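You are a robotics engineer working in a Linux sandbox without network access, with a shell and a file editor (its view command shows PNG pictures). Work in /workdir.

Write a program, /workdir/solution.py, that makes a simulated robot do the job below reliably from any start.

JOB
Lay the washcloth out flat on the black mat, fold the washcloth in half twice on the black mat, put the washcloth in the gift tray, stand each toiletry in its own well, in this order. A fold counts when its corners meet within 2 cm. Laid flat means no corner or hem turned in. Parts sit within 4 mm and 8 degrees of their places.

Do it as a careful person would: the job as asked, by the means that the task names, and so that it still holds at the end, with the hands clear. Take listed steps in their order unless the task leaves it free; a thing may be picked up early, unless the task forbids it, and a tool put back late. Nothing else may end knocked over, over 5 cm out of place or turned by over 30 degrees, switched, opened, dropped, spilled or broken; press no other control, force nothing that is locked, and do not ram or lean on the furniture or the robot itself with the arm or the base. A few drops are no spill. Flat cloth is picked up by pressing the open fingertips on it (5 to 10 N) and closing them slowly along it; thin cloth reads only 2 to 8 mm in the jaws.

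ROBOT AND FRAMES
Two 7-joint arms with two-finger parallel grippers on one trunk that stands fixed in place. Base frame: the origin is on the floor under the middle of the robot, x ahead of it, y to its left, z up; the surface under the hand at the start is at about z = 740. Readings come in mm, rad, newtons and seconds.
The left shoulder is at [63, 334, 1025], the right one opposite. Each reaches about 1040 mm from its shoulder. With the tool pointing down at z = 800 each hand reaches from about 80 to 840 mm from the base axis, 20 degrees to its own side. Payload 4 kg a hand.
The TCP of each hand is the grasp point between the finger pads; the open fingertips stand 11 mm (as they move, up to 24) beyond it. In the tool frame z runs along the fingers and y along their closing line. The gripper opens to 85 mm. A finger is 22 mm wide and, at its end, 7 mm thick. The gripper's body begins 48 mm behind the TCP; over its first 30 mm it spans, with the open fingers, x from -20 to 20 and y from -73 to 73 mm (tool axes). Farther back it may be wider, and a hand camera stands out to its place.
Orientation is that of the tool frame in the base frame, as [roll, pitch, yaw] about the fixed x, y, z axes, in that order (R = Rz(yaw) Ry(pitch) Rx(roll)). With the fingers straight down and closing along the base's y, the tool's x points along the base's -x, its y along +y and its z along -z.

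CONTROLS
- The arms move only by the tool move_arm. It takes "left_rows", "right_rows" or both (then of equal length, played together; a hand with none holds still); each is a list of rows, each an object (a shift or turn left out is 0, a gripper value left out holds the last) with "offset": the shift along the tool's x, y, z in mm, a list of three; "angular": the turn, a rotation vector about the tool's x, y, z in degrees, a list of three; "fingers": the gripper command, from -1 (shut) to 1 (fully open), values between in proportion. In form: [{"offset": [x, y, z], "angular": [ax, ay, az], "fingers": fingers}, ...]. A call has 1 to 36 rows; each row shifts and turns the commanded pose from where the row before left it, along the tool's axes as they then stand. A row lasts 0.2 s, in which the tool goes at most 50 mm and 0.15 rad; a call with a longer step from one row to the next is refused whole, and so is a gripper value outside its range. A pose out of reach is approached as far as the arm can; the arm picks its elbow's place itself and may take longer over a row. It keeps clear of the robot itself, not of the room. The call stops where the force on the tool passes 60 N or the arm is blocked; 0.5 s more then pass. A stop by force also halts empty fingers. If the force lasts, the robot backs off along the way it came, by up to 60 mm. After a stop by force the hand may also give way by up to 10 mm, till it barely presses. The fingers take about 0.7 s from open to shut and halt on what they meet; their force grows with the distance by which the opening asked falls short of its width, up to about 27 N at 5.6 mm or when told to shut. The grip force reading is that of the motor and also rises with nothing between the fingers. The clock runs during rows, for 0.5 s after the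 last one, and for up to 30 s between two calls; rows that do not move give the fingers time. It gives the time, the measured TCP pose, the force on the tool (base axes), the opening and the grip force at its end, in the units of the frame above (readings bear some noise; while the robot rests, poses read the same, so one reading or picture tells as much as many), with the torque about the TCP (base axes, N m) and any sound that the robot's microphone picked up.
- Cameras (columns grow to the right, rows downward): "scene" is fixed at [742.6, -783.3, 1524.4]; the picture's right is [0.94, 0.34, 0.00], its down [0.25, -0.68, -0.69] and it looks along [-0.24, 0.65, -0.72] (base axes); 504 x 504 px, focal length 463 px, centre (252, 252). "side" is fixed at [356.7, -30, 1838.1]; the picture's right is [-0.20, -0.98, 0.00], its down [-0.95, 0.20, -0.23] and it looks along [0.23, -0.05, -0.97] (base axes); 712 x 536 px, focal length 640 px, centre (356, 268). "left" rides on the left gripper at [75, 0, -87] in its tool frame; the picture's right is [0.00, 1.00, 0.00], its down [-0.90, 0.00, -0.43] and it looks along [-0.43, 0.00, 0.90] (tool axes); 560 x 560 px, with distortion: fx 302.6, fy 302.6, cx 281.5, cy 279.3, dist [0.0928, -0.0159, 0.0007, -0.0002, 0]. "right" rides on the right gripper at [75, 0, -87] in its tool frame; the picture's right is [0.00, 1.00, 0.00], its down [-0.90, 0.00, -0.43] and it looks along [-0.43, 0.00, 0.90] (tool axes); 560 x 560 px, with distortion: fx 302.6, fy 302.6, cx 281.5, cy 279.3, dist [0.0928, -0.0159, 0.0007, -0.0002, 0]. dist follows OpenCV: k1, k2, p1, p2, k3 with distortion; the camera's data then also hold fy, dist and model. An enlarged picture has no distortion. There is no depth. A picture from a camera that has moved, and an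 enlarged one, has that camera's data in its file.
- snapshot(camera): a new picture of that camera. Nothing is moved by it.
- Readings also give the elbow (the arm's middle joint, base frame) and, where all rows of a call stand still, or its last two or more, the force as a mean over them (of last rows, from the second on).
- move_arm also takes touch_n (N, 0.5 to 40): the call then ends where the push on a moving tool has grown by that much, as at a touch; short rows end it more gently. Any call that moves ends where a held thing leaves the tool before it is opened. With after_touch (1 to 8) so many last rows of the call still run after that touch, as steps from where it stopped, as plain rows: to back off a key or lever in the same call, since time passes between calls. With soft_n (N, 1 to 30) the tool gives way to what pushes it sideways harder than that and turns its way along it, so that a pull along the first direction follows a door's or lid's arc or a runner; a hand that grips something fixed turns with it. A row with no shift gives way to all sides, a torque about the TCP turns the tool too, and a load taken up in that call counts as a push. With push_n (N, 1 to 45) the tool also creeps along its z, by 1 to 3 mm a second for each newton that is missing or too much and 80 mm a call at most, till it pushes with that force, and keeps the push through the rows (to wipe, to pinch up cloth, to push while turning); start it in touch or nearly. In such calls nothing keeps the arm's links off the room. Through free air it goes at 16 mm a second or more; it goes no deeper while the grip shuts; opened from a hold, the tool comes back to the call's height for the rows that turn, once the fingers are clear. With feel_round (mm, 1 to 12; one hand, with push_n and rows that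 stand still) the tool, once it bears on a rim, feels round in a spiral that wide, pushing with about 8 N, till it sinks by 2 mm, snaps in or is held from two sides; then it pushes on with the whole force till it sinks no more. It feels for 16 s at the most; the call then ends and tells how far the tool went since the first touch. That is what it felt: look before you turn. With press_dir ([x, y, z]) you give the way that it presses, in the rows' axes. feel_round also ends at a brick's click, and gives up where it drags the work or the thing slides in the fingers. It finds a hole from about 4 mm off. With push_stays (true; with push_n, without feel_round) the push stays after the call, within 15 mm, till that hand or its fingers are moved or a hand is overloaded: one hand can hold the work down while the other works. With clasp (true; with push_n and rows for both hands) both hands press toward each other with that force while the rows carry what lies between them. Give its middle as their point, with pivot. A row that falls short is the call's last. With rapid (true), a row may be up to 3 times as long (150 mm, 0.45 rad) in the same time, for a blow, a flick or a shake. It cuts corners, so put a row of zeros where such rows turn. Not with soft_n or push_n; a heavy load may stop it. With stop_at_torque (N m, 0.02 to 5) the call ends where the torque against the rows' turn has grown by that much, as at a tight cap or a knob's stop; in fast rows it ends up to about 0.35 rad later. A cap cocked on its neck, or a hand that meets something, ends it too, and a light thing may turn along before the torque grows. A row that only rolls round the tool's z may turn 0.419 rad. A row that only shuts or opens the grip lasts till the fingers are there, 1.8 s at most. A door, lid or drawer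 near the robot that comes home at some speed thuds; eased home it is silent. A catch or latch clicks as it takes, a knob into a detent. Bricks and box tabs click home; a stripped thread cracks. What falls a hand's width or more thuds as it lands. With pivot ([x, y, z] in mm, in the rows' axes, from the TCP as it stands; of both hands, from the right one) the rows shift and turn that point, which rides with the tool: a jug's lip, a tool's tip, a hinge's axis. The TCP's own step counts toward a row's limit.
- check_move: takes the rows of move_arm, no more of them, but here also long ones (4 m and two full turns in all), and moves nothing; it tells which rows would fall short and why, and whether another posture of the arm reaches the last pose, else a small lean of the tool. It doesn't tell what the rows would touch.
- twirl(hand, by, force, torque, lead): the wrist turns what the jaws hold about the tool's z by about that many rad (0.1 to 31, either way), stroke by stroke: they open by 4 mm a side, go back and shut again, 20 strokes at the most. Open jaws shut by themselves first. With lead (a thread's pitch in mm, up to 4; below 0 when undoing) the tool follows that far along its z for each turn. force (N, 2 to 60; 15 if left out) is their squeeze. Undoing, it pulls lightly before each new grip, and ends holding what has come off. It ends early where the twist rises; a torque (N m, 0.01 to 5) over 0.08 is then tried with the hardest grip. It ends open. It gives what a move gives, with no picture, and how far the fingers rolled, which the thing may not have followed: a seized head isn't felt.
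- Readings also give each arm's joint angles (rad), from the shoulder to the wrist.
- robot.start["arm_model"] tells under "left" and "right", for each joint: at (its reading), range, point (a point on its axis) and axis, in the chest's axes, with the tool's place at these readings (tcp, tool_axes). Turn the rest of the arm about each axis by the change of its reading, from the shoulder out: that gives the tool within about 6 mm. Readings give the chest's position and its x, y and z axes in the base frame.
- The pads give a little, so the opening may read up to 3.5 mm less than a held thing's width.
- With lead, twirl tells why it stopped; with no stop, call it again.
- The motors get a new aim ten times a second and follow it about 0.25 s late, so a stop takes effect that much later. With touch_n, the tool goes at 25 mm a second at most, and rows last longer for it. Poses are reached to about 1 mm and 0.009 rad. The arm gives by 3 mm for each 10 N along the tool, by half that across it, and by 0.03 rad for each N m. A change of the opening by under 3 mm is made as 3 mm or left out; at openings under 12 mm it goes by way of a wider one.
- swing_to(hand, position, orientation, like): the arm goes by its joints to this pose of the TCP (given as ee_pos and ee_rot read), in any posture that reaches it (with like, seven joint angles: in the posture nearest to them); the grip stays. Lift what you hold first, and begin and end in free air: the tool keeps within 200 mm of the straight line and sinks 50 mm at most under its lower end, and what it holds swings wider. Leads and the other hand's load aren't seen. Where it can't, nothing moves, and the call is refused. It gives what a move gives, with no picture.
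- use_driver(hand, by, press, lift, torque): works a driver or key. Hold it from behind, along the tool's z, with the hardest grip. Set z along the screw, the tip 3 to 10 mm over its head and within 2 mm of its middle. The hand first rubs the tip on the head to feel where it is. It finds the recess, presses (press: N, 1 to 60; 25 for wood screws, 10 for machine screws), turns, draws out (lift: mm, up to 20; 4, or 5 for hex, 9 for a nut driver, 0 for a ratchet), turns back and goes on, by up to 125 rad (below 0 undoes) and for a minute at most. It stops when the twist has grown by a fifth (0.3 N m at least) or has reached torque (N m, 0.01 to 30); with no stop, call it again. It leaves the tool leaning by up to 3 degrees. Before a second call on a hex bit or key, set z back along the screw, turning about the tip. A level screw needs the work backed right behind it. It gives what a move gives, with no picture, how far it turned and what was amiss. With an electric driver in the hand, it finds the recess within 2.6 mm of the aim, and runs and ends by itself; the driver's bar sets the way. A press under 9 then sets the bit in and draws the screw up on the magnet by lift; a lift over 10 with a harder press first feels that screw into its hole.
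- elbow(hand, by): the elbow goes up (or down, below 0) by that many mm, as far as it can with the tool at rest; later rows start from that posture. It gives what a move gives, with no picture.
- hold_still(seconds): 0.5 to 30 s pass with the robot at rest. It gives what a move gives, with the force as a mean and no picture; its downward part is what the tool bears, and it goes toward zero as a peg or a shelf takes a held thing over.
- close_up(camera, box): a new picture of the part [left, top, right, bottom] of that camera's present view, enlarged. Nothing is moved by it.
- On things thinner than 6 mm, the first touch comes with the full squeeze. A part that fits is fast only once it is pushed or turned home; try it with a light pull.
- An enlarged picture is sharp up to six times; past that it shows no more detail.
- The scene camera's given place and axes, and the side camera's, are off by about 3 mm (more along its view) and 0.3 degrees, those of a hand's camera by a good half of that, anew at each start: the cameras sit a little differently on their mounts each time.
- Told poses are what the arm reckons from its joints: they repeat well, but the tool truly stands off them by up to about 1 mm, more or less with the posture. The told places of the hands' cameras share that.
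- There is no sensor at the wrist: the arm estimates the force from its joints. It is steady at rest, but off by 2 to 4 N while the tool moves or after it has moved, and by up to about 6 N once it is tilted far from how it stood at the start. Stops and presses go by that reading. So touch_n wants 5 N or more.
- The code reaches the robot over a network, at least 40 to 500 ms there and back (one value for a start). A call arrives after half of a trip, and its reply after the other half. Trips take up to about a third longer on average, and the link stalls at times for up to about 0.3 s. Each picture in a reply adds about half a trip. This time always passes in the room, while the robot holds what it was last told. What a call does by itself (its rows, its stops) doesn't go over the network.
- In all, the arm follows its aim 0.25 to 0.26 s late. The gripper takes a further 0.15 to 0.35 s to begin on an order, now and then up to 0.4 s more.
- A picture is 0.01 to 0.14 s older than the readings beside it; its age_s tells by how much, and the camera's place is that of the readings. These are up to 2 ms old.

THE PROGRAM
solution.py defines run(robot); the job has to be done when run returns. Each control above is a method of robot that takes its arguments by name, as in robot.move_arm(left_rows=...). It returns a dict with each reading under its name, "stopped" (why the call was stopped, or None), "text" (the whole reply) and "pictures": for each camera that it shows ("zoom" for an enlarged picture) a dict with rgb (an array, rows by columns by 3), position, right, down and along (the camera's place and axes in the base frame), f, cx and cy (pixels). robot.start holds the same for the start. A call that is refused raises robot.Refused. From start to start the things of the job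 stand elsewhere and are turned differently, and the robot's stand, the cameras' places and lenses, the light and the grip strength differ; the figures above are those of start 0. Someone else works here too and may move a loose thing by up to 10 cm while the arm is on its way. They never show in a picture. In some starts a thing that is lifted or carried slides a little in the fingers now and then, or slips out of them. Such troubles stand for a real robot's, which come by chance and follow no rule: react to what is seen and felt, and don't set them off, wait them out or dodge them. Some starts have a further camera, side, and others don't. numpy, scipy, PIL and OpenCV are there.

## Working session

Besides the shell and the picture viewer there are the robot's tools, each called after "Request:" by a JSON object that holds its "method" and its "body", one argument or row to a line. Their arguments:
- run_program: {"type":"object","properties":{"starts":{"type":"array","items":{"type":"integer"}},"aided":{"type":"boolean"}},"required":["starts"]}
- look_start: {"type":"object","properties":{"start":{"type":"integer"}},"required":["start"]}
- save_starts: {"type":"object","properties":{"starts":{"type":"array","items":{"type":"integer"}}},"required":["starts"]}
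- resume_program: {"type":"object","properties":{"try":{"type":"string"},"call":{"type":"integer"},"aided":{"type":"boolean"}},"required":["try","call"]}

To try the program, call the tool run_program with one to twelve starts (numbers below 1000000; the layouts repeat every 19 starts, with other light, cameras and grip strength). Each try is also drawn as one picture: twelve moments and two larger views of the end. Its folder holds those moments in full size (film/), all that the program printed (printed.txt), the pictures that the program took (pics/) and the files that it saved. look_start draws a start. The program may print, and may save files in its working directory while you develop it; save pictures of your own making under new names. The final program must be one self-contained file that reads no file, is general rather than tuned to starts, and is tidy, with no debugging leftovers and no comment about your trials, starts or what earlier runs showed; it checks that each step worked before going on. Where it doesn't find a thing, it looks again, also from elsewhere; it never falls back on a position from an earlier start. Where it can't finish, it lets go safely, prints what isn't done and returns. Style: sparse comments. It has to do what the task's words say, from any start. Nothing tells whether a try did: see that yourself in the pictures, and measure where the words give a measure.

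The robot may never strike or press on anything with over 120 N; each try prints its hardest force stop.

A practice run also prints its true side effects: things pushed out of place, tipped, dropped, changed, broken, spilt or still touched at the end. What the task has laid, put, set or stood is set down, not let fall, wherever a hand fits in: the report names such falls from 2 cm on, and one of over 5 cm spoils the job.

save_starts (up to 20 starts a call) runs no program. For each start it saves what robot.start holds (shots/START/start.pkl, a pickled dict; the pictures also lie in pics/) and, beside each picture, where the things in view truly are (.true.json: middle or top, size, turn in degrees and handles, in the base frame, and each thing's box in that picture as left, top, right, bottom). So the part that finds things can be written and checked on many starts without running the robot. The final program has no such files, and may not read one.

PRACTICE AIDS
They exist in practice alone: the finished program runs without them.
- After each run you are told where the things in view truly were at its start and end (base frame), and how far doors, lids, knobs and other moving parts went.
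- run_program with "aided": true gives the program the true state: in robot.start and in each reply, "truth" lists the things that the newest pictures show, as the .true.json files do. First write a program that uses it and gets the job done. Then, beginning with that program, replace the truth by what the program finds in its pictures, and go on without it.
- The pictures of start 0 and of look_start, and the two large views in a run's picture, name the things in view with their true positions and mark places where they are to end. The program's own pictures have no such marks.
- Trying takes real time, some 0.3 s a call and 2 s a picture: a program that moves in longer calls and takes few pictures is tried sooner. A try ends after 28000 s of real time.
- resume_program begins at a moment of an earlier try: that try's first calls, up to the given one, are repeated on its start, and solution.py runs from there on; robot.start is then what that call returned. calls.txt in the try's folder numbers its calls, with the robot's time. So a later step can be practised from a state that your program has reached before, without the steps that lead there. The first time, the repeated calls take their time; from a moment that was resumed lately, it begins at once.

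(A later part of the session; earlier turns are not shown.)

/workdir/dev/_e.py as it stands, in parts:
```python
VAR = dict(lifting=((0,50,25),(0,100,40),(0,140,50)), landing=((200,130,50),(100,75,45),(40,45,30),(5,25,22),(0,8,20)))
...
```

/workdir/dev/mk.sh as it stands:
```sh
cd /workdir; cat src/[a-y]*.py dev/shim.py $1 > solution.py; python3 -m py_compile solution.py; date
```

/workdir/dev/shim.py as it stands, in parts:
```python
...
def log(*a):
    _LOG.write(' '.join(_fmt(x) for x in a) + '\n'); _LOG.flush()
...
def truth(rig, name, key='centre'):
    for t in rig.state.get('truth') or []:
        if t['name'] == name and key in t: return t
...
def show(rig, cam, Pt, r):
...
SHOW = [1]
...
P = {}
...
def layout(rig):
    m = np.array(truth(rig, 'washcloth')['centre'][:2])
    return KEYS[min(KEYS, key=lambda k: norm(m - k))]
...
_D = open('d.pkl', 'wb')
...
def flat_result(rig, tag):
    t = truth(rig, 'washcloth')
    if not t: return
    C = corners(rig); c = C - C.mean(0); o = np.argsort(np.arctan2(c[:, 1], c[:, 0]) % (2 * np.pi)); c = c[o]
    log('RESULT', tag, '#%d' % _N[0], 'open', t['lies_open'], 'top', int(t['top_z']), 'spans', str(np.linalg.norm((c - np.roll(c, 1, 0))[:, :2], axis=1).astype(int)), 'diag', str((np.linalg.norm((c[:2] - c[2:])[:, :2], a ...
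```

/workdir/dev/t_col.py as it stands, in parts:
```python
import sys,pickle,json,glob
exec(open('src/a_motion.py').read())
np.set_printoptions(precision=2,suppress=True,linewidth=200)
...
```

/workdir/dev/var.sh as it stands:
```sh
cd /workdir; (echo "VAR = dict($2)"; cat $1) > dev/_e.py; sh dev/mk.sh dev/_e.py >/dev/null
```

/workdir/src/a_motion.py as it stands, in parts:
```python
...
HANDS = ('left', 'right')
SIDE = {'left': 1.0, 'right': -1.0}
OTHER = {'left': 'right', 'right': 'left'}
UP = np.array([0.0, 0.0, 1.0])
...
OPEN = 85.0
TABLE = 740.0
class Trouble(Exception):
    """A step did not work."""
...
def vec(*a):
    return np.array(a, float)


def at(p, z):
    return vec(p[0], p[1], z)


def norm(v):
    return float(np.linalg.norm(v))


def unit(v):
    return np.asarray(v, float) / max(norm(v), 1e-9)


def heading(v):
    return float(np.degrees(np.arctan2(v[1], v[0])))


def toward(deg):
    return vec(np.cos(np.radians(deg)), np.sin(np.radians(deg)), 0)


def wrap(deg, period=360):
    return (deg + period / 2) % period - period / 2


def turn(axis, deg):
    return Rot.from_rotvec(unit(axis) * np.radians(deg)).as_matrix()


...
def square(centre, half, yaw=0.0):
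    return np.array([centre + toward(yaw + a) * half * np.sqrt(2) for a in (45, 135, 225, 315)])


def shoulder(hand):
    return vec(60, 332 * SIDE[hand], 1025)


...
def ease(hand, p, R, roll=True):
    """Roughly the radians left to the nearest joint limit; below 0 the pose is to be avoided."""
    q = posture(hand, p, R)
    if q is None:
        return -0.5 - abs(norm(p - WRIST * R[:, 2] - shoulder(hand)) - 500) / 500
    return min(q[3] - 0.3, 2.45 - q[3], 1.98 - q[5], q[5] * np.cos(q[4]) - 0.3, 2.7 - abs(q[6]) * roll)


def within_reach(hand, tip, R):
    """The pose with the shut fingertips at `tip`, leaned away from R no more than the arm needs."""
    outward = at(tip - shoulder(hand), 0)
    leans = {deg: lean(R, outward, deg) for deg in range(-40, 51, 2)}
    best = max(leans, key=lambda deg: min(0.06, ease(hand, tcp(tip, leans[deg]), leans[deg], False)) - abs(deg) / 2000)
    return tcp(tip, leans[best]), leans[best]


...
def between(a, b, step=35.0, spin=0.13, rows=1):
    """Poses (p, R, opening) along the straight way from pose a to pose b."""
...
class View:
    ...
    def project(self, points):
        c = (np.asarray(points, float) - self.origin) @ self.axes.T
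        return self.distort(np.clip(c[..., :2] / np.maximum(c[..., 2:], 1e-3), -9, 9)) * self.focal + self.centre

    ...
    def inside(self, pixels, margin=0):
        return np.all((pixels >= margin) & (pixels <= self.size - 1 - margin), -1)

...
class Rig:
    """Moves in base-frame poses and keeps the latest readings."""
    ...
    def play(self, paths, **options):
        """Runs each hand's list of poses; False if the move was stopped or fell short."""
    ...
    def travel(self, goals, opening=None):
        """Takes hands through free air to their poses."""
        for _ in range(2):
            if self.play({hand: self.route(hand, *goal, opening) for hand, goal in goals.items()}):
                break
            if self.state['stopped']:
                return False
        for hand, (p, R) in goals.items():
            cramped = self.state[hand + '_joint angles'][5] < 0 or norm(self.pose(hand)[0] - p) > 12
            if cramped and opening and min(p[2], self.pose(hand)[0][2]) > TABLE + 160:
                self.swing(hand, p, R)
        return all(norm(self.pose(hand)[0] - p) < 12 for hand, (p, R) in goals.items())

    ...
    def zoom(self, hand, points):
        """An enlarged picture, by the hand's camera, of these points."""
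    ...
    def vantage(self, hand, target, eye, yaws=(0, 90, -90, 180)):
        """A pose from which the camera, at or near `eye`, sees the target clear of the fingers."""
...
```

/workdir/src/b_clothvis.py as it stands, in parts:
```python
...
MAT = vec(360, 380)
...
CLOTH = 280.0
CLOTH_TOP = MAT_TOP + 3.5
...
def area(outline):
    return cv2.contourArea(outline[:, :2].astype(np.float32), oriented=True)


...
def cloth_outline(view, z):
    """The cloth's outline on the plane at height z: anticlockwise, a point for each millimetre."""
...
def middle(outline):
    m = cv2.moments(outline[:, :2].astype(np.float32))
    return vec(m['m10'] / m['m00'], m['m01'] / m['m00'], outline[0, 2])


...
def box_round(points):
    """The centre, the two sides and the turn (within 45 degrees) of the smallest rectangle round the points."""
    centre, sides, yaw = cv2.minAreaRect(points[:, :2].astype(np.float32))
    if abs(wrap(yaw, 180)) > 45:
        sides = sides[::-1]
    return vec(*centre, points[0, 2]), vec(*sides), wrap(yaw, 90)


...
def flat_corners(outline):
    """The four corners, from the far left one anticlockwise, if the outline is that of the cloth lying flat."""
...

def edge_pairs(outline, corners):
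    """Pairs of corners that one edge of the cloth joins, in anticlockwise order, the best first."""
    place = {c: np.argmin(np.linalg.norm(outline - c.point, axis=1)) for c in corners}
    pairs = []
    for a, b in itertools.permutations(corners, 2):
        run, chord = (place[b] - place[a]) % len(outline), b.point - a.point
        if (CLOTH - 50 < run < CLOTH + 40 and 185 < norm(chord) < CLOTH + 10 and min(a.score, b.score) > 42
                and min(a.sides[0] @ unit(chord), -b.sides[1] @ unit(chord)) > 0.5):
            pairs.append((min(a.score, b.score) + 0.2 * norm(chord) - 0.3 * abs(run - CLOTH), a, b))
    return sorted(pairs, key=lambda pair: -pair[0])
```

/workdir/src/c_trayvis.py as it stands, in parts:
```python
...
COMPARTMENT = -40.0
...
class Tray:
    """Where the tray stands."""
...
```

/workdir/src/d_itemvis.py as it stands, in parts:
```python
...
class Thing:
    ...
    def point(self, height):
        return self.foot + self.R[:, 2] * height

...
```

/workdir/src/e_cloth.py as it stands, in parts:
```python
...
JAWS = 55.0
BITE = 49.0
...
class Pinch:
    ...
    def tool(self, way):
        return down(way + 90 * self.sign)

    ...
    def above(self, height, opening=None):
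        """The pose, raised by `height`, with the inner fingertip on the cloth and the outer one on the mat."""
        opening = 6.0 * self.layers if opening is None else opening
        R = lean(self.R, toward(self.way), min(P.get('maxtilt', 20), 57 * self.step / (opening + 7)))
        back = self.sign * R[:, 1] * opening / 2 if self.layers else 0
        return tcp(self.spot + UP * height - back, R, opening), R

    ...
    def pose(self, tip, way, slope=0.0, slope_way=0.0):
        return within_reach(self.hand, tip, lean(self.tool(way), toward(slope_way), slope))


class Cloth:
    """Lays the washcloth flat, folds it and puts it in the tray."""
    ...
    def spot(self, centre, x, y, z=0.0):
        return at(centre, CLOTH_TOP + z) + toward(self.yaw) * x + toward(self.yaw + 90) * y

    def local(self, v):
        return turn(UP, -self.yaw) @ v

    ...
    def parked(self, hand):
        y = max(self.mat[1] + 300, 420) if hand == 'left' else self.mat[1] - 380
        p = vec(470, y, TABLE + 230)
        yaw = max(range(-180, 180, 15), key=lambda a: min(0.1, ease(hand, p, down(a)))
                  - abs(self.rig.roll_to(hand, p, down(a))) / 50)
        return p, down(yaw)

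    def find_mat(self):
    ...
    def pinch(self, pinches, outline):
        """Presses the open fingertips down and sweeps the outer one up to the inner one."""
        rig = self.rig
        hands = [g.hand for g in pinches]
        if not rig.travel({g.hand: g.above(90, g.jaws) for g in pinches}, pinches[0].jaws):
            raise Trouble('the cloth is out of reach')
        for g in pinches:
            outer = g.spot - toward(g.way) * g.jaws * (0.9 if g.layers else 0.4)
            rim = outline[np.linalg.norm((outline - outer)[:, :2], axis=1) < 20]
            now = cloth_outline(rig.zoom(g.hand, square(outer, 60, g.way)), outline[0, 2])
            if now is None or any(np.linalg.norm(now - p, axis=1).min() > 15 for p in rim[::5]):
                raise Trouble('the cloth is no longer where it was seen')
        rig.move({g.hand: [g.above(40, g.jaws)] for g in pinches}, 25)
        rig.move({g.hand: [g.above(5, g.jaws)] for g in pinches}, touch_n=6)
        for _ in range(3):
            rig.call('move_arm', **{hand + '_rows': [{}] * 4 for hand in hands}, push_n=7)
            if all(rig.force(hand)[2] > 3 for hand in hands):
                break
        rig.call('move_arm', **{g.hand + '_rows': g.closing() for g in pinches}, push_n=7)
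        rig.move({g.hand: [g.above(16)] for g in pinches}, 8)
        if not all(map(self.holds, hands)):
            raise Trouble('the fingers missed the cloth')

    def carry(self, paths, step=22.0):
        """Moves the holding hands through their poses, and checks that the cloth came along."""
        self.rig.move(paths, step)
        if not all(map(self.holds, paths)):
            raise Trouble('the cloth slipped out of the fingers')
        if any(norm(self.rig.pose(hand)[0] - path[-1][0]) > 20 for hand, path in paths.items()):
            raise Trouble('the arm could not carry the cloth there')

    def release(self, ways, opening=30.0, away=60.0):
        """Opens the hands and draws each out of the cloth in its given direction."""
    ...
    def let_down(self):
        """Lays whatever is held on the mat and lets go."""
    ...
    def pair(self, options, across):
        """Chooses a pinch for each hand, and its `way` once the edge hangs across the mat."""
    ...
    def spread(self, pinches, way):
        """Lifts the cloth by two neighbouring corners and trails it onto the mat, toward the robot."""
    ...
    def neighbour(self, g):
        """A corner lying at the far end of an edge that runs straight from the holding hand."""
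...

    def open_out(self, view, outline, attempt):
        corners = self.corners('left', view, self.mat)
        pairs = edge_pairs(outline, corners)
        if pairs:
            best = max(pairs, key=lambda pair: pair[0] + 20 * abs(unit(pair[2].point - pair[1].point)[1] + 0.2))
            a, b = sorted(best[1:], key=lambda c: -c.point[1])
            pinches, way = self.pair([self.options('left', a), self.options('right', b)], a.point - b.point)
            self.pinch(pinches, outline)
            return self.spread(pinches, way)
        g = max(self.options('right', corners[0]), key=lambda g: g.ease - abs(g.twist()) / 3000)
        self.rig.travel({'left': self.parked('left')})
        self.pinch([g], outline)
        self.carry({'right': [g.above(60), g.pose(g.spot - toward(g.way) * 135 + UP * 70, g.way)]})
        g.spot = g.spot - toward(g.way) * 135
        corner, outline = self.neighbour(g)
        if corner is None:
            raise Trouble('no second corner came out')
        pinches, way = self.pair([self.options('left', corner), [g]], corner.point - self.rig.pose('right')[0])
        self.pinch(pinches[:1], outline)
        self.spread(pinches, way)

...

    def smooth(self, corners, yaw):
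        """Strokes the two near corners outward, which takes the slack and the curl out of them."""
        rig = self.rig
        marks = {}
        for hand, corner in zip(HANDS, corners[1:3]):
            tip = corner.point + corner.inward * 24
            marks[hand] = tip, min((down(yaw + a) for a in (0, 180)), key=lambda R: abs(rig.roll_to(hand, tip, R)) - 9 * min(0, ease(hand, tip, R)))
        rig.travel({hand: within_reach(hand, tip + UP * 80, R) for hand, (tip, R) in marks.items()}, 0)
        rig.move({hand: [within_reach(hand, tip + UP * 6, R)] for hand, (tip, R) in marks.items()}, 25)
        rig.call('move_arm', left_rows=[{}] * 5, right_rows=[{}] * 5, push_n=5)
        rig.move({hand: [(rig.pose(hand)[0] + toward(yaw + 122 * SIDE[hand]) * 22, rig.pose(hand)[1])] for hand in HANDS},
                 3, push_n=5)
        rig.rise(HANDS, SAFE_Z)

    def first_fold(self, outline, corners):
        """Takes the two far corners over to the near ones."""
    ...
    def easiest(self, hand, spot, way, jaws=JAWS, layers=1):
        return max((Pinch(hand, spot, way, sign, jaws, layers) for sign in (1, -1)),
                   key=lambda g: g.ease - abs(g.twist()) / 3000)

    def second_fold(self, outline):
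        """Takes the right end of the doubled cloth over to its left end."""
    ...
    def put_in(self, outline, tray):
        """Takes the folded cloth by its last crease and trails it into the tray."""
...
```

View /workdir/dev/v.png

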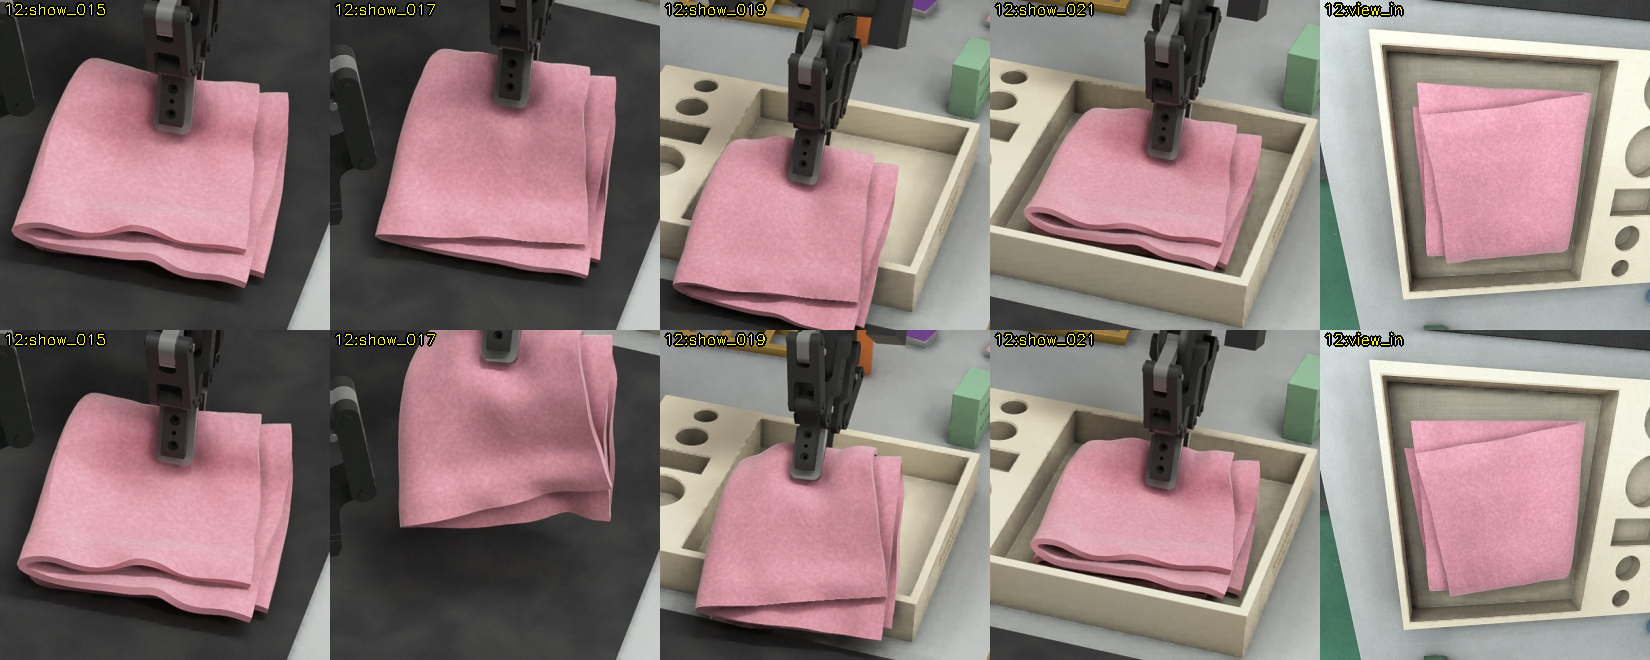

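```bash
cd /workdir && python3 - <<'EOF'
p='src/e_cloth.py'; s=open(p).read()
a=s.index("    def open_out("); b=s.index("    def smooth(")
s=s[:a]+'''    def trail(self, g):
        """Lifts the held cloth till it hangs free, and draws it out across the mat."""
        rig = self.rig
        p, R = rig.pose(g.hand)
        way = 225 if g.hand == 'left' else 45
        start = vec(*self.local(p - self.mat)[:2], 0)
        rig.play({g.hand: between((p, R), within_reach(g.hand, at(p, TABLE + 410), R), 18)})
        R = min((g.tool(self.yaw + way + a) for a in (0, 180)), key=lambda R: abs(wrap(heading(R[:, 0]) - heading(self.mat - shoulder(g.hand)))))
        rig.travel({g.hand: within_reach(g.hand, self.spot(self.mat, *toward(way)[:2] * -150, 400), R)})
        show(rig, 'scene', self.mat + UP * 200, 280)  # DEV
        self.carry({g.hand: [within_reach(g.hand, self.spot(self.mat, *toward(way)[:2] * along, z), R)
                             for along, z in ((-150, 320), (150, 25))]})
        self.release({g.hand: self.yaw + way}, JAWS, 30)

    def shake_out(self, outline, spot):
        """Takes the cloth by a tuck of its top layer, so that its folds fall open."""
        hand = 'left' if self.local(spot - self.mat)[1] > -MAT[1] / 2 else 'right'
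        g = self.easiest(hand, spot, heading(middle(outline) - spot) + 90, P['jaws0'], 0)
        self.rig.travel({OTHER[hand]: self.parked(OTHER[hand])})
        self.pinch([g], outline)
        self.trail(g)

    def open_out(self, outline, corners):
        """Gets hold of two neighbouring corners and spreads the cloth by them."""
        pairs = edge_pairs(outline, corners)
        if pairs:
            best = max(pairs, key=lambda pair: pair[0] + 20 * abs(unit(pair[2].point - pair[1].point)[1] + 0.2))
            a, b = sorted(best[1:], key=lambda c: -c.point[1])
            pinches, way = self.pair([self.options('left', a), self.options('right', b)], a.point - b.point)
            self.pinch(pinches, outline)
            return self.spread(pinches, way)
        hand = 'left' if corners[0].inward[1] < 0 else 'right'
        g = self.easiest(hand, corners[0].point + corners[0].inward * BITE, heading(corners[0].inward))
        self.rig.travel({OTHER[hand]: self.parked(OTHER[hand])})
        self.pinch([g], outline)
        self.carry({hand: [g.above(60), g.pose(g.spot - toward(g.way) * 135 + UP * 70, g.way)]})
        g.spot = g.spot - toward(g.way) * 135
        corner, outline = self.neighbour(g)
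        if corner is None:
            log('RESULT no neighbour')  # DEV
            self.rig.travel({OTHER[hand]: self.parked(OTHER[hand])})
            return self.trail(g)
        options = [[g] if h == hand else self.options(h, corner) for h in HANDS]
        pinches, way = self.pair(options, (g.spot - corner.point) * SIDE[hand])
        self.pinch([other for other in pinches if other is not g], outline)
        self.spread(pinches, way)

    def find(self):
        """A view of the whole cloth and its outline."""
        for hand, x, y in (('left', 0, 0), ('right', -40, -300), ('left', 0, 250), ('left', 250, 0), ('right', 0, -600)):
            target = self.spot(self.mat, x, y)
            for _ in range(3):
                view = self.view(hand, target)
                outline = cloth_outline(view, CLOTH_TOP)
                if outline is None or area(outline) < 4000:
                    break
                if view.inside(view.project(outline), 4).all():
                    return hand, view, outline
                target = box_round(outline)[0]
        raise Trouble('the washcloth was not found')

    def on_mat(self, points, margin=0.0):
        return np.all(np.abs(self.local((points - self.mat).T).T[..., :2]) < MAT / 2 - margin)

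    def lay_flat(self):
        """Returns the outline and the corners of the flat cloth."""
        smoothed = False
        for attempt in range(12):
            hand, view, outline = self.find()
            corners = flat_corners(outline)
            flat_result(self.rig, 'round%d' % attempt); cv2.imwrite('round_%03d.jpg' % _N[0], view.rgb[..., ::-1])  # DEV
            if corners and self.on_mat(outline):
                if smoothed:
                    return outline, corners
                self.smooth(corners, box_round(outline)[2])
                smoothed = True
                continue
            smoothed = False
            try:
                corners = []
                if self.on_mat(middle(outline), 40) and not looks_folded(outline):
                    corners = [c for c in self.corners(hand, view, box_round(outline)[0]) if c.score > 15]
                if corners:
                    self.open_out(outline, corners)
                else:
                    self.shake_out(outline, well_inside(outline, self.yaw + 135 + 50 * (attempt % 3 - 2 * (attempt % 3 == 2) * 1.5)))
            except Trouble as trouble:
                log('TROUBLE', trouble)  # DEV
                self.let_down()
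        raise Trouble('the washcloth is not laid flat')

'''+s[b:]
s=s.replace("        start = vec(*self.local(p - self.mat)[:2], 0)\n","")
s=s.replace("g.above(40, g.jaws)","g.above(45 if g.layers else 70, g.jaws)")
open(p,'w').write(s)
p='src/b_clothvis.py'; s=open(p).read()
s=s.replace('''def edge_pairs(''','''def looks_folded(outline):
    sides = box_round(outline)[1]
    return sides.min() < 0.65 * CLOTH and area(outline) > 0.83 * sides.prod()


def well_inside(outline, way, depth=32):
    """The point that lies farthest toward `way` among those well within the outline."""
    contour = outline[::3, :2].astype(np.float32)
    grid = np.array(list(itertools.product(*(np.arange(low, high, 6.0) for low, high in zip(contour.min(0), contour.max(0))))))
    depths = np.array([cv2.pointPolygonTest(contour, tuple(map(float, point)), True) for point in grid])
    deep = grid[depths >= min(depth, depths.max())]
    return at(deep[np.argmax(deep @ toward(way)[:2])], CLOTH_TOP)


def edge_pairs(''')
open(p,'w').write(s)
p='src/a_motion.py'; s=open(p).read()
s=s.replace("return min(q[3] - 0.3, 2.45 - q[3]","return min(q[1] + 0.1, q[3] - 0.3, 2.45 - q[3]")
s=s.replace("""            cramped = self.state[hand + '_joint angles'][5] < 0 or norm(self.pose(hand)[0] - p) > 12""","""            q = self.state[hand + '_joint angles']
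            cramped = q[5] < 0 or max(abs(q[0]), abs(q[2])) > 2.2 or norm(self.pose(hand)[0] - p) > 12""")
open(p,'w').write(s)
EOF
cat >> dev/shim.py <<'EOF'
def stack(rig, tag, yaw, view=None):
    t = truth(rig, 'washcloth')
    if not t: return
    if view is not None:
        cv2.imwrite('%s_%03d.jpg' % (tag, _N[0]), view.rgb[..., ::-1])
        pickle.dump(dict(kind='stack', tag=tag, n=_N[0], view=view.__dict__, C=corners(rig)[P['order']], yaw=yaw, par={k: v for k, v in P.items()}), _D); _D.flush()
    C = corners(rig)[P['order']] @ turn(UP, yaw); D = np.linalg.norm((C[:, None] - C)[..., :2], axis=2)
    s = str(np.round([C[1] - C[0], C[2] - C[3]]).astype(int).tolist()) + ' max %d' % max(D[0, 1], D[2, 3]) if tag[:2] == 'f1' else str(np.round(C[1:] - C[0]).astype(int).tolist()) + ' max %d' % D.max()
    o = None if view is None else cloth_outline(view, 754)
    log('RESULT', tag, '#%d' % _N[0], s.replace(', ', ','), 'top', int(t['top_z']), '' if o is None else '%s fill %.2f' % (box_round(o)[1].astype(int), area(o) / box_round(o)[1].prod()))
def order_corners(rig):
    if truth(rig, 'washcloth'):
        c = corners(rig) - corners(rig).mean(0); P['order'] = [int(np.argmax(c @ toward(a))) for a in (135, 45, -45, -135)]
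EOF
cat > dev/e15.py <<'EOF'
P.update(jaws0=40, jaws1=55, side1=25, inset=56, y1=(6, 14), jaws2=65, x2=-5, over2=6, bite3=45, x3=0, maxtilt=20, open3=36,
         lifting=((0,40,20),(-30,60,25)), landing=((190,55,25),(100,50,25),(40,40,22),(5,25,20),(0,8,20)))
def run(robot):
    rig = Rig(robot); cl = Cloth(rig); L = layout(rig); rng = np.random.default_rng(L + VAR['seed']); SHOW[0] = VAR.get('show', 0)
    cl.find_mat()
    def look(hand, tag, centre, half):
        view = cl.view(hand, centre, half); o = cloth_outline(view, 754)
        if o is None: raise Trouble('no outline')
        yaw = box_round(o)[2]; stack(rig, tag, yaw, view)
        if tag != 'f1':
            tip = o[np.argmax(o @ toward(yaw + 135))] - toward(yaw + 135) * 20
            rig.travel({hand: rig.vantage(hand, tip, tip + toward(yaw + 135) * 130 + UP * 230, yaw + vec(135, 45, -45, -135))}, OPEN)
            v = rig.zoom(hand, square(tip, 55)); cv2.imwrite('c%s_%03d.jpg' % (tag, _N[0]), v.rgb[..., ::-1])
            pickle.dump(dict(kind='corner', tag=tag, n=_N[0], view=v.__dict__, C=corners(rig)[P['order']], yaw=yaw), _D)
        return o
    for cycle in range(VAR['cycles']):
        pick = {k: v[rng.integers(len(v))] for k, v in VAR['vary'].items()}; P.update(pick); log('PARAM', str(pick))
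        try:
            outline, cs = cl.lay_flat(); order_corners(rig); centre, _, yaw = box_round(outline)
            cl.first_fold(outline, cs)
            outline = look('left', 'f1', centre - toward(yaw) * 70, 185)
            if box_round(outline)[1].min() > 175: continue
            cl.second_fold(outline)
            outline = look('left', 'f2', centre + toward(yaw + 135) * 99, 120)
            if box_round(outline)[1].max() > 175: continue
            T = [t for t in robot.start['truth'] if t['name'] == 'gift tray' and 'centre' in t][0]['centre']; tray = Tray(T[0], T[1], 0)
            cl.put_in(outline, tray)
            look('right', 'in', tray.spot(COMPARTMENT, 0, 750), 120)
        except Trouble as t:
            log('TROUBLE', t); cl.let_down()
            if 'laid flat' in str(t) or 'not found' in str(t): break
        if _N[0] > VAR.get('calls', 260): break
EOF
sh dev/var.sh dev/e15.py "seed=0, cycles=2, vary=dict(jaws1=(45,55), jaws2=(50,65), x2=(-5,-20), x3=(0,-15), bite3=(40,48), jaws0=(30,45))"
```

```text
(no output)
```

Request:
{"method": "run_program", "body": {
  "starts": [0,1,3,5,9,13,14,15],
  "aided": true
}}

```text
start 0: the program ran to its end; ended at 667 s after 303 calls; force stops 0; side effects: none; picture: runs/021_start0/film.png
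truly, at the start (base frame, mm): washcloth middle [533.0, 50.0, 768.0], its own corners [[538.0, 116.0, 749.0], [492.0, 31.0, 745.0], [572.0, -81.0, 745.0], [579.0, 120.0, 745.0]], 29% lying open; gift tray top [486.0, -240.0, 746.0], turned -90.0 degrees; toner bottle middle [477.0, -466.0, 785.0], turned 88.0 degrees; cream jar middle [679.0, -408.0, 760.0], turned 4.0 degrees; soap carton middle [774.0, -454.0, 765.0], turned -64.0 degrees; serum bottle middle [480.0, -380.0, 778.0], turned -102.0 degrees; balm stick middle [390.0, -376.0, 771.0], turned -16.0 degrees; purple colour pan middle [496.0, -570.0, 744.0], turned -103.0 degrees; pink colour pan middle [416.0, -570.0, 744.0], turned -96.0 degrees; gold grid middle [646.0, -555.0, 744.0], turned -87.0 degrees; gift tray middle [526.0, -240.0, 758.0], turned -90.0 degrees; blue colour pan middle [476.0, -635.0, 744.0], turned -103.0 degrees; cream colour pan middle [536.0, -635.0, 744.0], turned -81.0 degrees; brown colour pan middle [416.0, -635.0, 744.0], turned -93.0 degrees; palette lid middle [681.0, -770.0, 839.0], turned to 112.0 degrees (shut 0.0, open 112.0); palette case middle [573.0, -770.0, 754.0], turned -90.0 degrees
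truly, at the end (base frame, mm): washcloth middle [487.0, -233.0, 759.0], its own corners [[427.0, -165.0, 759.0], [433.0, -167.0, 755.0], [408.0, -169.0, 749.0], [417.0, -174.0, 765.0]], 26% lying open; black mat top [551.0, 80.0, 742.0], turned -90.0 degrees; gift tray top [486.0, -240.0, 746.0], turned -90.0 degrees; toner bottle middle [477.0, -466.0, 785.0], turned 88.0 degrees; cream jar middle [679.0, -408.0, 760.0], turned 4.0 degrees; soap carton middle [774.0, -454.0, 765.0], turned -64.0 degrees; serum bottle middle [480.0, -380.0, 778.0], turned -102.0 degrees; balm stick middle [390.0, -376.0, 771.0], turned -16.0 degrees; gift tray middle [526.0, -240.0, 758.0], turned -90.0 degrees; pink colour pan middle [416.0, -570.0, 744.0], turned -96.0 degrees
truly, parts that move: palette lid turns from 0 (shut) to 112 (open) degrees: 112 at the start, 112 to 112 on the way, 112 at the end

start 1: the program ran to its end; ended at 437 s after 232 calls; force stops 0; side effects: none; picture: runs/021_start1/film.png
truly, at the start (base frame, mm): washcloth middle [576.0, 190.0, 766.0], its own corners [[586.0, 262.0, 747.0], [526.0, 189.0, 745.0], [583.0, 50.0, 745.0], [648.0, 262.0, 746.0]], 31% lying open; gift tray top [536.0, -140.0, 746.0], turned -90.0 degrees; toner bottle middle [617.0, -302.0, 785.0], turned 92.0 degrees; cream jar middle [513.0, -308.0, 760.0], turned -114.0 degrees; soap carton middle [725.0, -293.0, 765.0], turned 96.0 degrees; serum bottle middle [579.0, -400.0, 778.0], turned -59.0 degrees; balm stick middle [407.0, -239.0, 771.0], turned -130.0 degrees; gift tray middle [576.0, -140.0, 758.0], turned -90.0 degrees; pink colour pan middle [466.0, -470.0, 744.0], turned -96.0 degrees; purple colour pan middle [546.0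, -470.0, 744.0], turned -103.0 degrees; brown colour pan middle [466.0, -535.0, 744.0], turned -93.0 degrees; blue colour pan middle [526.0, -535.0, 744.0], turned -103.0 degrees; cream colour pan middle [586.0, -535.0, 744.0], turned -81.0 degrees
truly, at the end (base frame, mm): washcloth middle [538.0, -141.0, 758.0], its own corners [[476.0, -67.0, 761.0], [479.0, -79.0, 766.0], [468.0, -81.0, 749.0], [471.0, -70.0, 754.0]], 26% lying open; black mat top [601.0, 180.0, 742.0], turned -90.0 degrees; gift tray top [536.0, -140.0, 746.0], turned -90.0 degrees; toner bottle middle [617.0, -302.0, 785.0], turned 92.0 degrees; cream jar middle [513.0, -308.0, 760.0], turned -114.0 degrees; soap carton middle [725.0, -293.0, 765.0], turned 96.0 degrees; serum bottle middle [579.0, -400.0, 778.0], turned -59.0 degrees; balm stick middle [407.0, -239.0, 771.0], turned -130.0 degrees; gift tray middle [576.0, -140.0, 758.0], turned -90.0 degrees; pink colour pan middle [466.0, -470.0, 744.0], turned -96.0 degrees

start 3: the program ran to its end; ended at 641 s after 326 calls; force stops 0; side effects: none; picture: runs/021_start3/film.png
truly, at the start (base frame, mm): washcloth middle [501.0, 239.0, 765.0], its own corners [[497.0, 315.0, 748.0], [459.0, 228.0, 746.0], [568.0, 123.0, 745.0], [553.0, 322.0, 746.0]], 28% lying open; black mat top [451.0, 230.0, 742.0], turned -90.0 degrees; gift tray top [386.0, -90.0, 746.0], turned -90.0 degrees; toner bottle middle [650.0, -179.0, 785.0], turned -135.0 degrees; cream jar middle [343.0, -292.0, 760.0], turned -41.0 degrees; soap carton middle [671.0, -268.0, 765.0], turned -175.0 degrees; serum bottle middle [533.0, -269.0, 778.0], turned -79.0 degrees; balm stick middle [411.0, -309.0, 771.0], turned 94.0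 degrees; leaflet middle [775.0, 94.0, 873.0], turned -98.0 degrees; gold grid middle [546.0, -405.0, 744.0], turned -87.0 degrees; gift tray middle [426.0, -90.0, 758.0], turned -90.0 degrees; purple colour pan middle [396.0, -420.0, 744.0], turned -103.0 degrees; pink colour pan middle [316.0, -420.0, 744.0], turned -96.0 degrees; cream colour pan middle [436.0, -485.0, 744.0], turned -81.0 degrees; blue colour pan middle [376.0, -485.0, 744.0], turned -103.0 degrees; brown colour pan middle [316.0, -485.0, 744.0], turned -93.0 degrees
truly, at the end (base frame, mm): washcloth middle [457.0, 226.0, 745.0], its own corners [[579.0, 372.0, 745.0], [308.0, 347.0, 745.0], [323.0, 86.0, 747.0], [597.0, 96.0, 745.0]], 97% lying open; black mat top [451.0, 230.0, 742.0], turned -90.0 degrees; gift tray top [377.0, -88.0, 746.0], turned -90.0 degrees; toner bottle middle [650.0, -179.0, 785.0], turned -135.0 degrees; cream jar middle [343.0, -292.0, 760.0], turned -41.0 degrees; soap carton middle [671.0, -268.0, 765.0], turned -175.0 degrees; serum bottle middle [533.0, -269.0, 778.0], turned -79.0 degrees; balm stick middle [411.0, -309.0, 771.0], turned 94.0 degrees; gift tray middle [417.0, -89.0, 758.0], turned -90.0 degrees
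truly, parts that move: palette lid turns from 0 (shut) to 112 (open) degrees: 112 at the start, 112 to 112 on the way, 112 at the end

start 5: the program ran to its end; ended at 746 s after 359 calls; force stops 0; side effects: none; picture: runs/021_start5/film.png
truly, at the start (base frame, mm): washcloth middle [518.0, 142.0, 765.0], its own corners [[486.0, 211.0, 746.0], [474.0, 114.0, 745.0], [591.0, 26.0, 745.0], [545.0, 230.0, 745.0]], 31% lying open; black mat top [501.0, 130.0, 742.0], turned -90.0 degrees; gift tray top [436.0, -190.0, 746.0], turned -90.0 degrees; toner bottle middle [685.0, -280.0, 785.0], turned -20.0 degrees; cream jar middle [513.0, -350.0, 760.0], turned -135.0 degrees; soap carton middle [614.0, -343.0, 765.0], turned -57.0 degrees; serum bottle middle [420.0, -334.0, 778.0], turned 65.0 degrees; balm stick middle [558.0, -408.0, 771.0], turned 38.0 degrees; purple colour pan middle [446.0, -520.0, 744.0], turned -103.0 degrees; gold grid middle [596.0, -505.0, 744.0], turned -87.0 degrees; gift tray middle [476.0, -190.0, 758.0], turned -90.0 degrees; pink colour pan middle [366.0, -520.0, 744.0], turned -96.0 degrees; cream colour pan middle [486.0, -585.0, 744.0], turned -81.0 degrees; blue colour pan middle [426.0, -585.0, 744.0], turned -103.0 degrees; brown colour pan middle [366.0, -585.0, 744.0], turned -93.0 degrees; leaflet middle [811.0, 56.0, 873.0], turned -88.0 degrees
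truly, at the end (base frame, mm): washcloth middle [435.0, -184.0, 759.0], its own corners [[370.0, -115.0, 757.0], [368.0, -118.0, 762.0], [365.0, -131.0, 771.0], [367.0, -119.0, 749.0]], 27% lying open; black mat top [501.0, 130.0, 742.0], turned -90.0 degrees; gift tray top [436.0, -190.0, 746.0], turned -90.0 degrees; toner bottle middle [685.0, -280.0, 785.0], turned -20.0 degrees; cream jar middle [513.0, -350.0, 760.0], turned -135.0 degrees; soap carton middle [614.0, -343.0, 765.0], turned -57.0 degrees; serum bottle middle [420.0, -334.0, 778.0], turned 65.0 degrees; balm stick middle [558.0, -408.0, 771.0], turned 38.0 degrees; gift tray middle [476.0, -190.0, 758.0], turned -90.0 degrees; pink colour pan middle [366.0, -520.0, 744.0], turned -96.0 degrees

start 9: the program ran to its end; ended at 670 s after 357 calls; force stops 0; side effects: none; picture: runs/021_start9/film.png
truly, at the start (base frame, mm): washcloth middle [415.0, 148.0, 765.0], its own corners [[424.0, 221.0, 747.0], [366.0, 146.0, 745.0], [422.0, 9.0, 745.0], [471.0, 216.0, 746.0]], 30% lying open; black mat top [401.0, 130.0, 742.0], turned -90.0 degrees; gift tray top [336.0, -190.0, 746.0], turned -90.0 degrees; toner bottle middle [516.0, -361.0, 785.0], turned 14.0 degrees; cream jar middle [597.0, -346.0, 760.0], turned 91.0 degrees; soap carton middle [428.0, -331.0, 765.0], turned 112.0 degrees; serum bottle middle [291.0, -330.0, 778.0], turned 180.0 degrees; balm stick middle [205.0, -227.0, 771.0], turned -97.0 degrees; leaflet middle [739.0, -102.0, 873.0], turned -88.0 degrees; gold grid middle [496.0, -505.0, 744.0], turned -87.0 degrees; purple colour pan middle [346.0, -520.0, 744.0], turned -103.0 degrees; cream colour pan middle [386.0, -585.0, 744.0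], turned -81.0 degrees; palette lid middle [531.0, -720.0, 839.0], turned to 112.0 degrees (shut 0.0, open 112.0); blue colour pan middle [326.0, -585.0, 744.0], turned -103.0 degrees; pink colour pan middle [266.0, -520.0, 744.0], turned -96.0 degrees; gift tray middle [376.0, -190.0, 758.0], turned -90.0 degrees
truly, at the end (base frame, mm): washcloth middle [463.0, 226.0, 760.0], its own corners [[497.0, 325.0, 744.0], [503.0, 121.0, 746.0], [444.0, 140.0, 745.0], [352.0, 266.0, 750.0]], 32% lying open; black mat top [401.0, 130.0, 742.0], turned -90.0 degrees; gift tray top [336.0, -190.0, 746.0], turned -90.0 degrees; toner bottle middle [516.0, -361.0, 785.0], turned 14.0 degrees; cream jar middle [597.0, -346.0, 760.0], turned 91.0 degrees; soap carton middle [428.0, -331.0, 765.0], turned 112.0 degrees; serum bottle middle [291.0, -330.0, 778.0], turned 180.0 degrees; balm stick middle [205.0, -227.0, 771.0], turned -97.0 degrees; gift tray middle [376.0, -190.0, 758.0], turned -90.0 degrees; leaflet middle [739.0, -102.0, 873.0], turned -88.0 degrees
truly, parts that move: palette lid turns from 0 (shut) to 112 (open) degrees: 112 at the start, 112 to 112 on the way, 112 at the end

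start 13: the program ran to its end; ended at 421 s after 228 calls; force stops 0; side effects: none; picture: runs/021_start13/film.png
truly, at the start (base frame, mm): washcloth middle [527.0, 84.0, 765.0], its own corners [[548.0, 150.0, 749.0], [473.0, 90.0, 745.0], [506.0, -52.0, 745.0], [588.0, 137.0, 745.0]], 30% lying open; black mat top [551.0, 80.0, 742.0], turned -90.0 degrees; gift tray top [486.0, -240.0, 746.0], turned -90.0 degrees; toner bottle middle [720.0, -391.0, 785.0], turned 165.0 degrees; cream jar middle [406.0, -381.0, 760.0], turned 0.0 degrees; soap carton middle [536.0, -396.0, 765.0], turned 154.0 degrees; serum bottle middle [395.0, -460.0, 778.0], turned 139.0 degrees; balm stick middle [667.0, -398.0, 771.0], turned -68.0 degrees; purple colour pan middle [496.0, -570.0, 744.0], turned -103.0 degrees; gift tray middle [526.0, -240.0, 758.0], turned -90.0 degrees; pink colour pan middle [416.0, -570.0, 744.0], turned -96.0 degrees; gold grid middle [646.0, -555.0, 744.0], turned -87.0 degrees; cream colour pan middle [536.0, -635.0, 744.0], turned -81.0 degrees; blue colour pan middle [476.0, -635.0, 744.0], turned -103.0 degrees; brown colour pan middle [416.0, -635.0, 744.0], turned -93.0 degrees; palette lid middle [681.0, -770.0, 839.0], turned to 112.0 degrees (shut 0.0, open 112.0)
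truly, at the end (base frame, mm): washcloth middle [485.0, -232.0, 759.0], its own corners [[416.0, -173.0, 765.0], [420.0, -166.0, 749.0], [430.0, -160.0, 755.0], [421.0, -160.0, 757.0]], 26% lying open; black mat top [551.0, 80.0, 742.0], turned -90.0 degrees; gift tray top [486.0, -241.0, 746.0], turned -90.0 degrees; toner bottle middle [720.0, -391.0, 785.0], turned 165.0 degrees; cream jar middle [406.0, -381.0, 760.0], turned 0.0 degrees; soap carton middle [536.0, -396.0, 765.0], turned 154.0 degrees; serum bottle middle [395.0, -460.0, 778.0], turned 139.0 degrees; balm stick middle [667.0, -398.0, 771.0], turned -68.0 degrees; gift tray middle [526.0, -241.0, 758.0], turned -90.0 degrees
truly, parts that move: palette lid turns from 0 (shut) to 112 (open) degrees: 112 at the start, 112 to 112 on the way, 112 at the end

start 14: the program ran to its end; ended at 614 s after 326 calls; force stops 0; side effects: none; picture: runs/021_start14/film.png
truly, at the start (base frame, mm): washcloth middle [628.0, 76.0, 766.0], its own corners [[604.0, 143.0, 747.0], [590.0, 44.0, 745.0], [702.0, -38.0, 745.0], [647.0, 160.0, 745.0]], 29% lying open; black mat top [651.0, 30.0, 742.0], turned -90.0 degrees; gift tray top [586.0, -290.0, 746.0], turned -90.0 degrees; toner bottle middle [814.0, -437.0, 785.0], turned 176.0 degrees; cream jar middle [531.0, -436.0, 760.0], turned 12.0 degrees; soap carton middle [607.0, -533.0, 765.0], turned 80.0 degrees; serum bottle middle [682.0, -447.0, 778.0], turned -49.0 degrees; balm stick middle [530.0, -523.0, 771.0], turned 48.0 degrees; pink colour pan middle [516.0, -620.0, 744.0], turned -96.0 degrees; gift tray middle [626.0, -290.0, 758.0], turned -90.0 degrees; purple colour pan middle [596.0, -620.0, 744.0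], turned -103.0 degrees; brown colour pan middle [516.0, -685.0, 744.0], turned -93.0 degrees; blue colour pan middle [576.0, -685.0, 744.0], turned -103.0 degrees; cream colour pan middle [636.0, -685.0, 744.0], turned -81.0 degrees; gold grid middle [746.0, -605.0, 744.0], turned -87.0 degrees
truly, at the end (base frame, mm): washcloth middle [633.0, 41.0, 745.0], its own corners [[483.0, 171.0, 749.0], [755.0, 189.0, 745.0], [779.0, -89.0, 745.0], [502.0, -106.0, 745.0]], 100% lying open; black mat top [651.0, 30.0, 742.0], turned -90.0 degrees; gift tray top [586.0, -290.0, 746.0], turned -90.0 degrees; toner bottle middle [814.0, -437.0, 785.0], turned 176.0 degrees; cream jar middle [531.0, -436.0, 760.0], turned 12.0 degrees; soap carton middle [607.0, -533.0, 765.0], turned 80.0 degrees; serum bottle middle [682.0, -447.0, 778.0], turned -49.0 degrees; balm stick middle [530.0, -523.0, 771.0], turned 48.0 degrees; gift tray middle [626.0, -290.0, 758.0], turned -90.0 degrees; leaflet middle [971.0, -202.0, 873.0], turned -88.0 degrees

start 15: the program ran to its end; ended at 546 s after 278 calls; force stops 0; side effects: none; picture: runs/021_start15/film.png
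truly, at the start (base frame, mm): washcloth middle [514.0, 306.0, 764.0], its own corners [[512.0, 381.0, 748.0], [460.0, 298.0, 745.0], [538.0, 168.0, 745.0], [569.0, 381.0, 747.0]], 32% lying open; black mat top [501.0, 280.0, 742.0], turned -90.0 degrees; gift tray top [436.0, -40.0, 746.0], turned -90.0 degrees; toner bottle middle [561.0, -239.0, 785.0], turned -69.0 degrees; cream jar middle [398.0, -201.0, 760.0], turned -83.0 degrees; soap carton middle [474.0, -202.0, 765.0], turned 62.0 degrees; serum bottle middle [790.0, -124.0, 778.0], turned 140.0 degrees; balm stick middle [367.0, -278.0, 771.0], turned -120.0 degrees; gift tray middle [476.0, -40.0, 758.0], turned -90.0 degrees; purple colour pan middle [446.0, -370.0, 744.0], turned -103.0 degrees; gold grid middle [596.0, -355.0, 744.0], turned -87.0 degrees; pink colour pan middle [366.0, -370.0, 744.0], turned -96.0 degrees; cream colour pan middle [486.0, -435.0, 744.0], turned -81.0 degrees; blue colour pan middle [426.0, -435.0, 744.0], turned -103.0 degrees; brown colour pan middle [366.0, -435.0, 744.0], turned -93.0 degrees; leaflet middle [837.0, 132.0, 873.0], turned -90.0 degrees
truly, at the end (base frame, mm): washcloth middle [437.0, -41.0, 759.0], its own corners [[382.0, 26.0, 757.0], [374.0, 29.0, 766.0], [364.0, 14.0, 764.0], [370.0, 24.0, 749.0]], 25% lying open; black mat top [501.0, 280.0, 742.0], turned -90.0 degrees; gift tray top [436.0, -40.0, 746.0], turned -90.0 degrees; toner bottle middle [561.0, -239.0, 785.0], turned -69.0 degrees; cream jar middle [398.0, -201.0, 760.0], turned -83.0 degrees; soap carton middle [474.0, -202.0, 765.0], turned 62.0 degrees; serum bottle middle [790.0, -124.0, 778.0], turned 140.0 degrees; balm stick middle [367.0, -278.0, 771.0], turned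 -120.0 degrees; gift tray middle [476.0, -40.0, 758.0], turned -90.0 degrees; pink colour pan middle [366.0, -370.0, 744.0], turned -96.0 degrees
truly, parts that move: palette lid turns from 0 (shut) to 112 (open) degrees: 112 at the start, 112 to 112 on the way, 112 at the end
```

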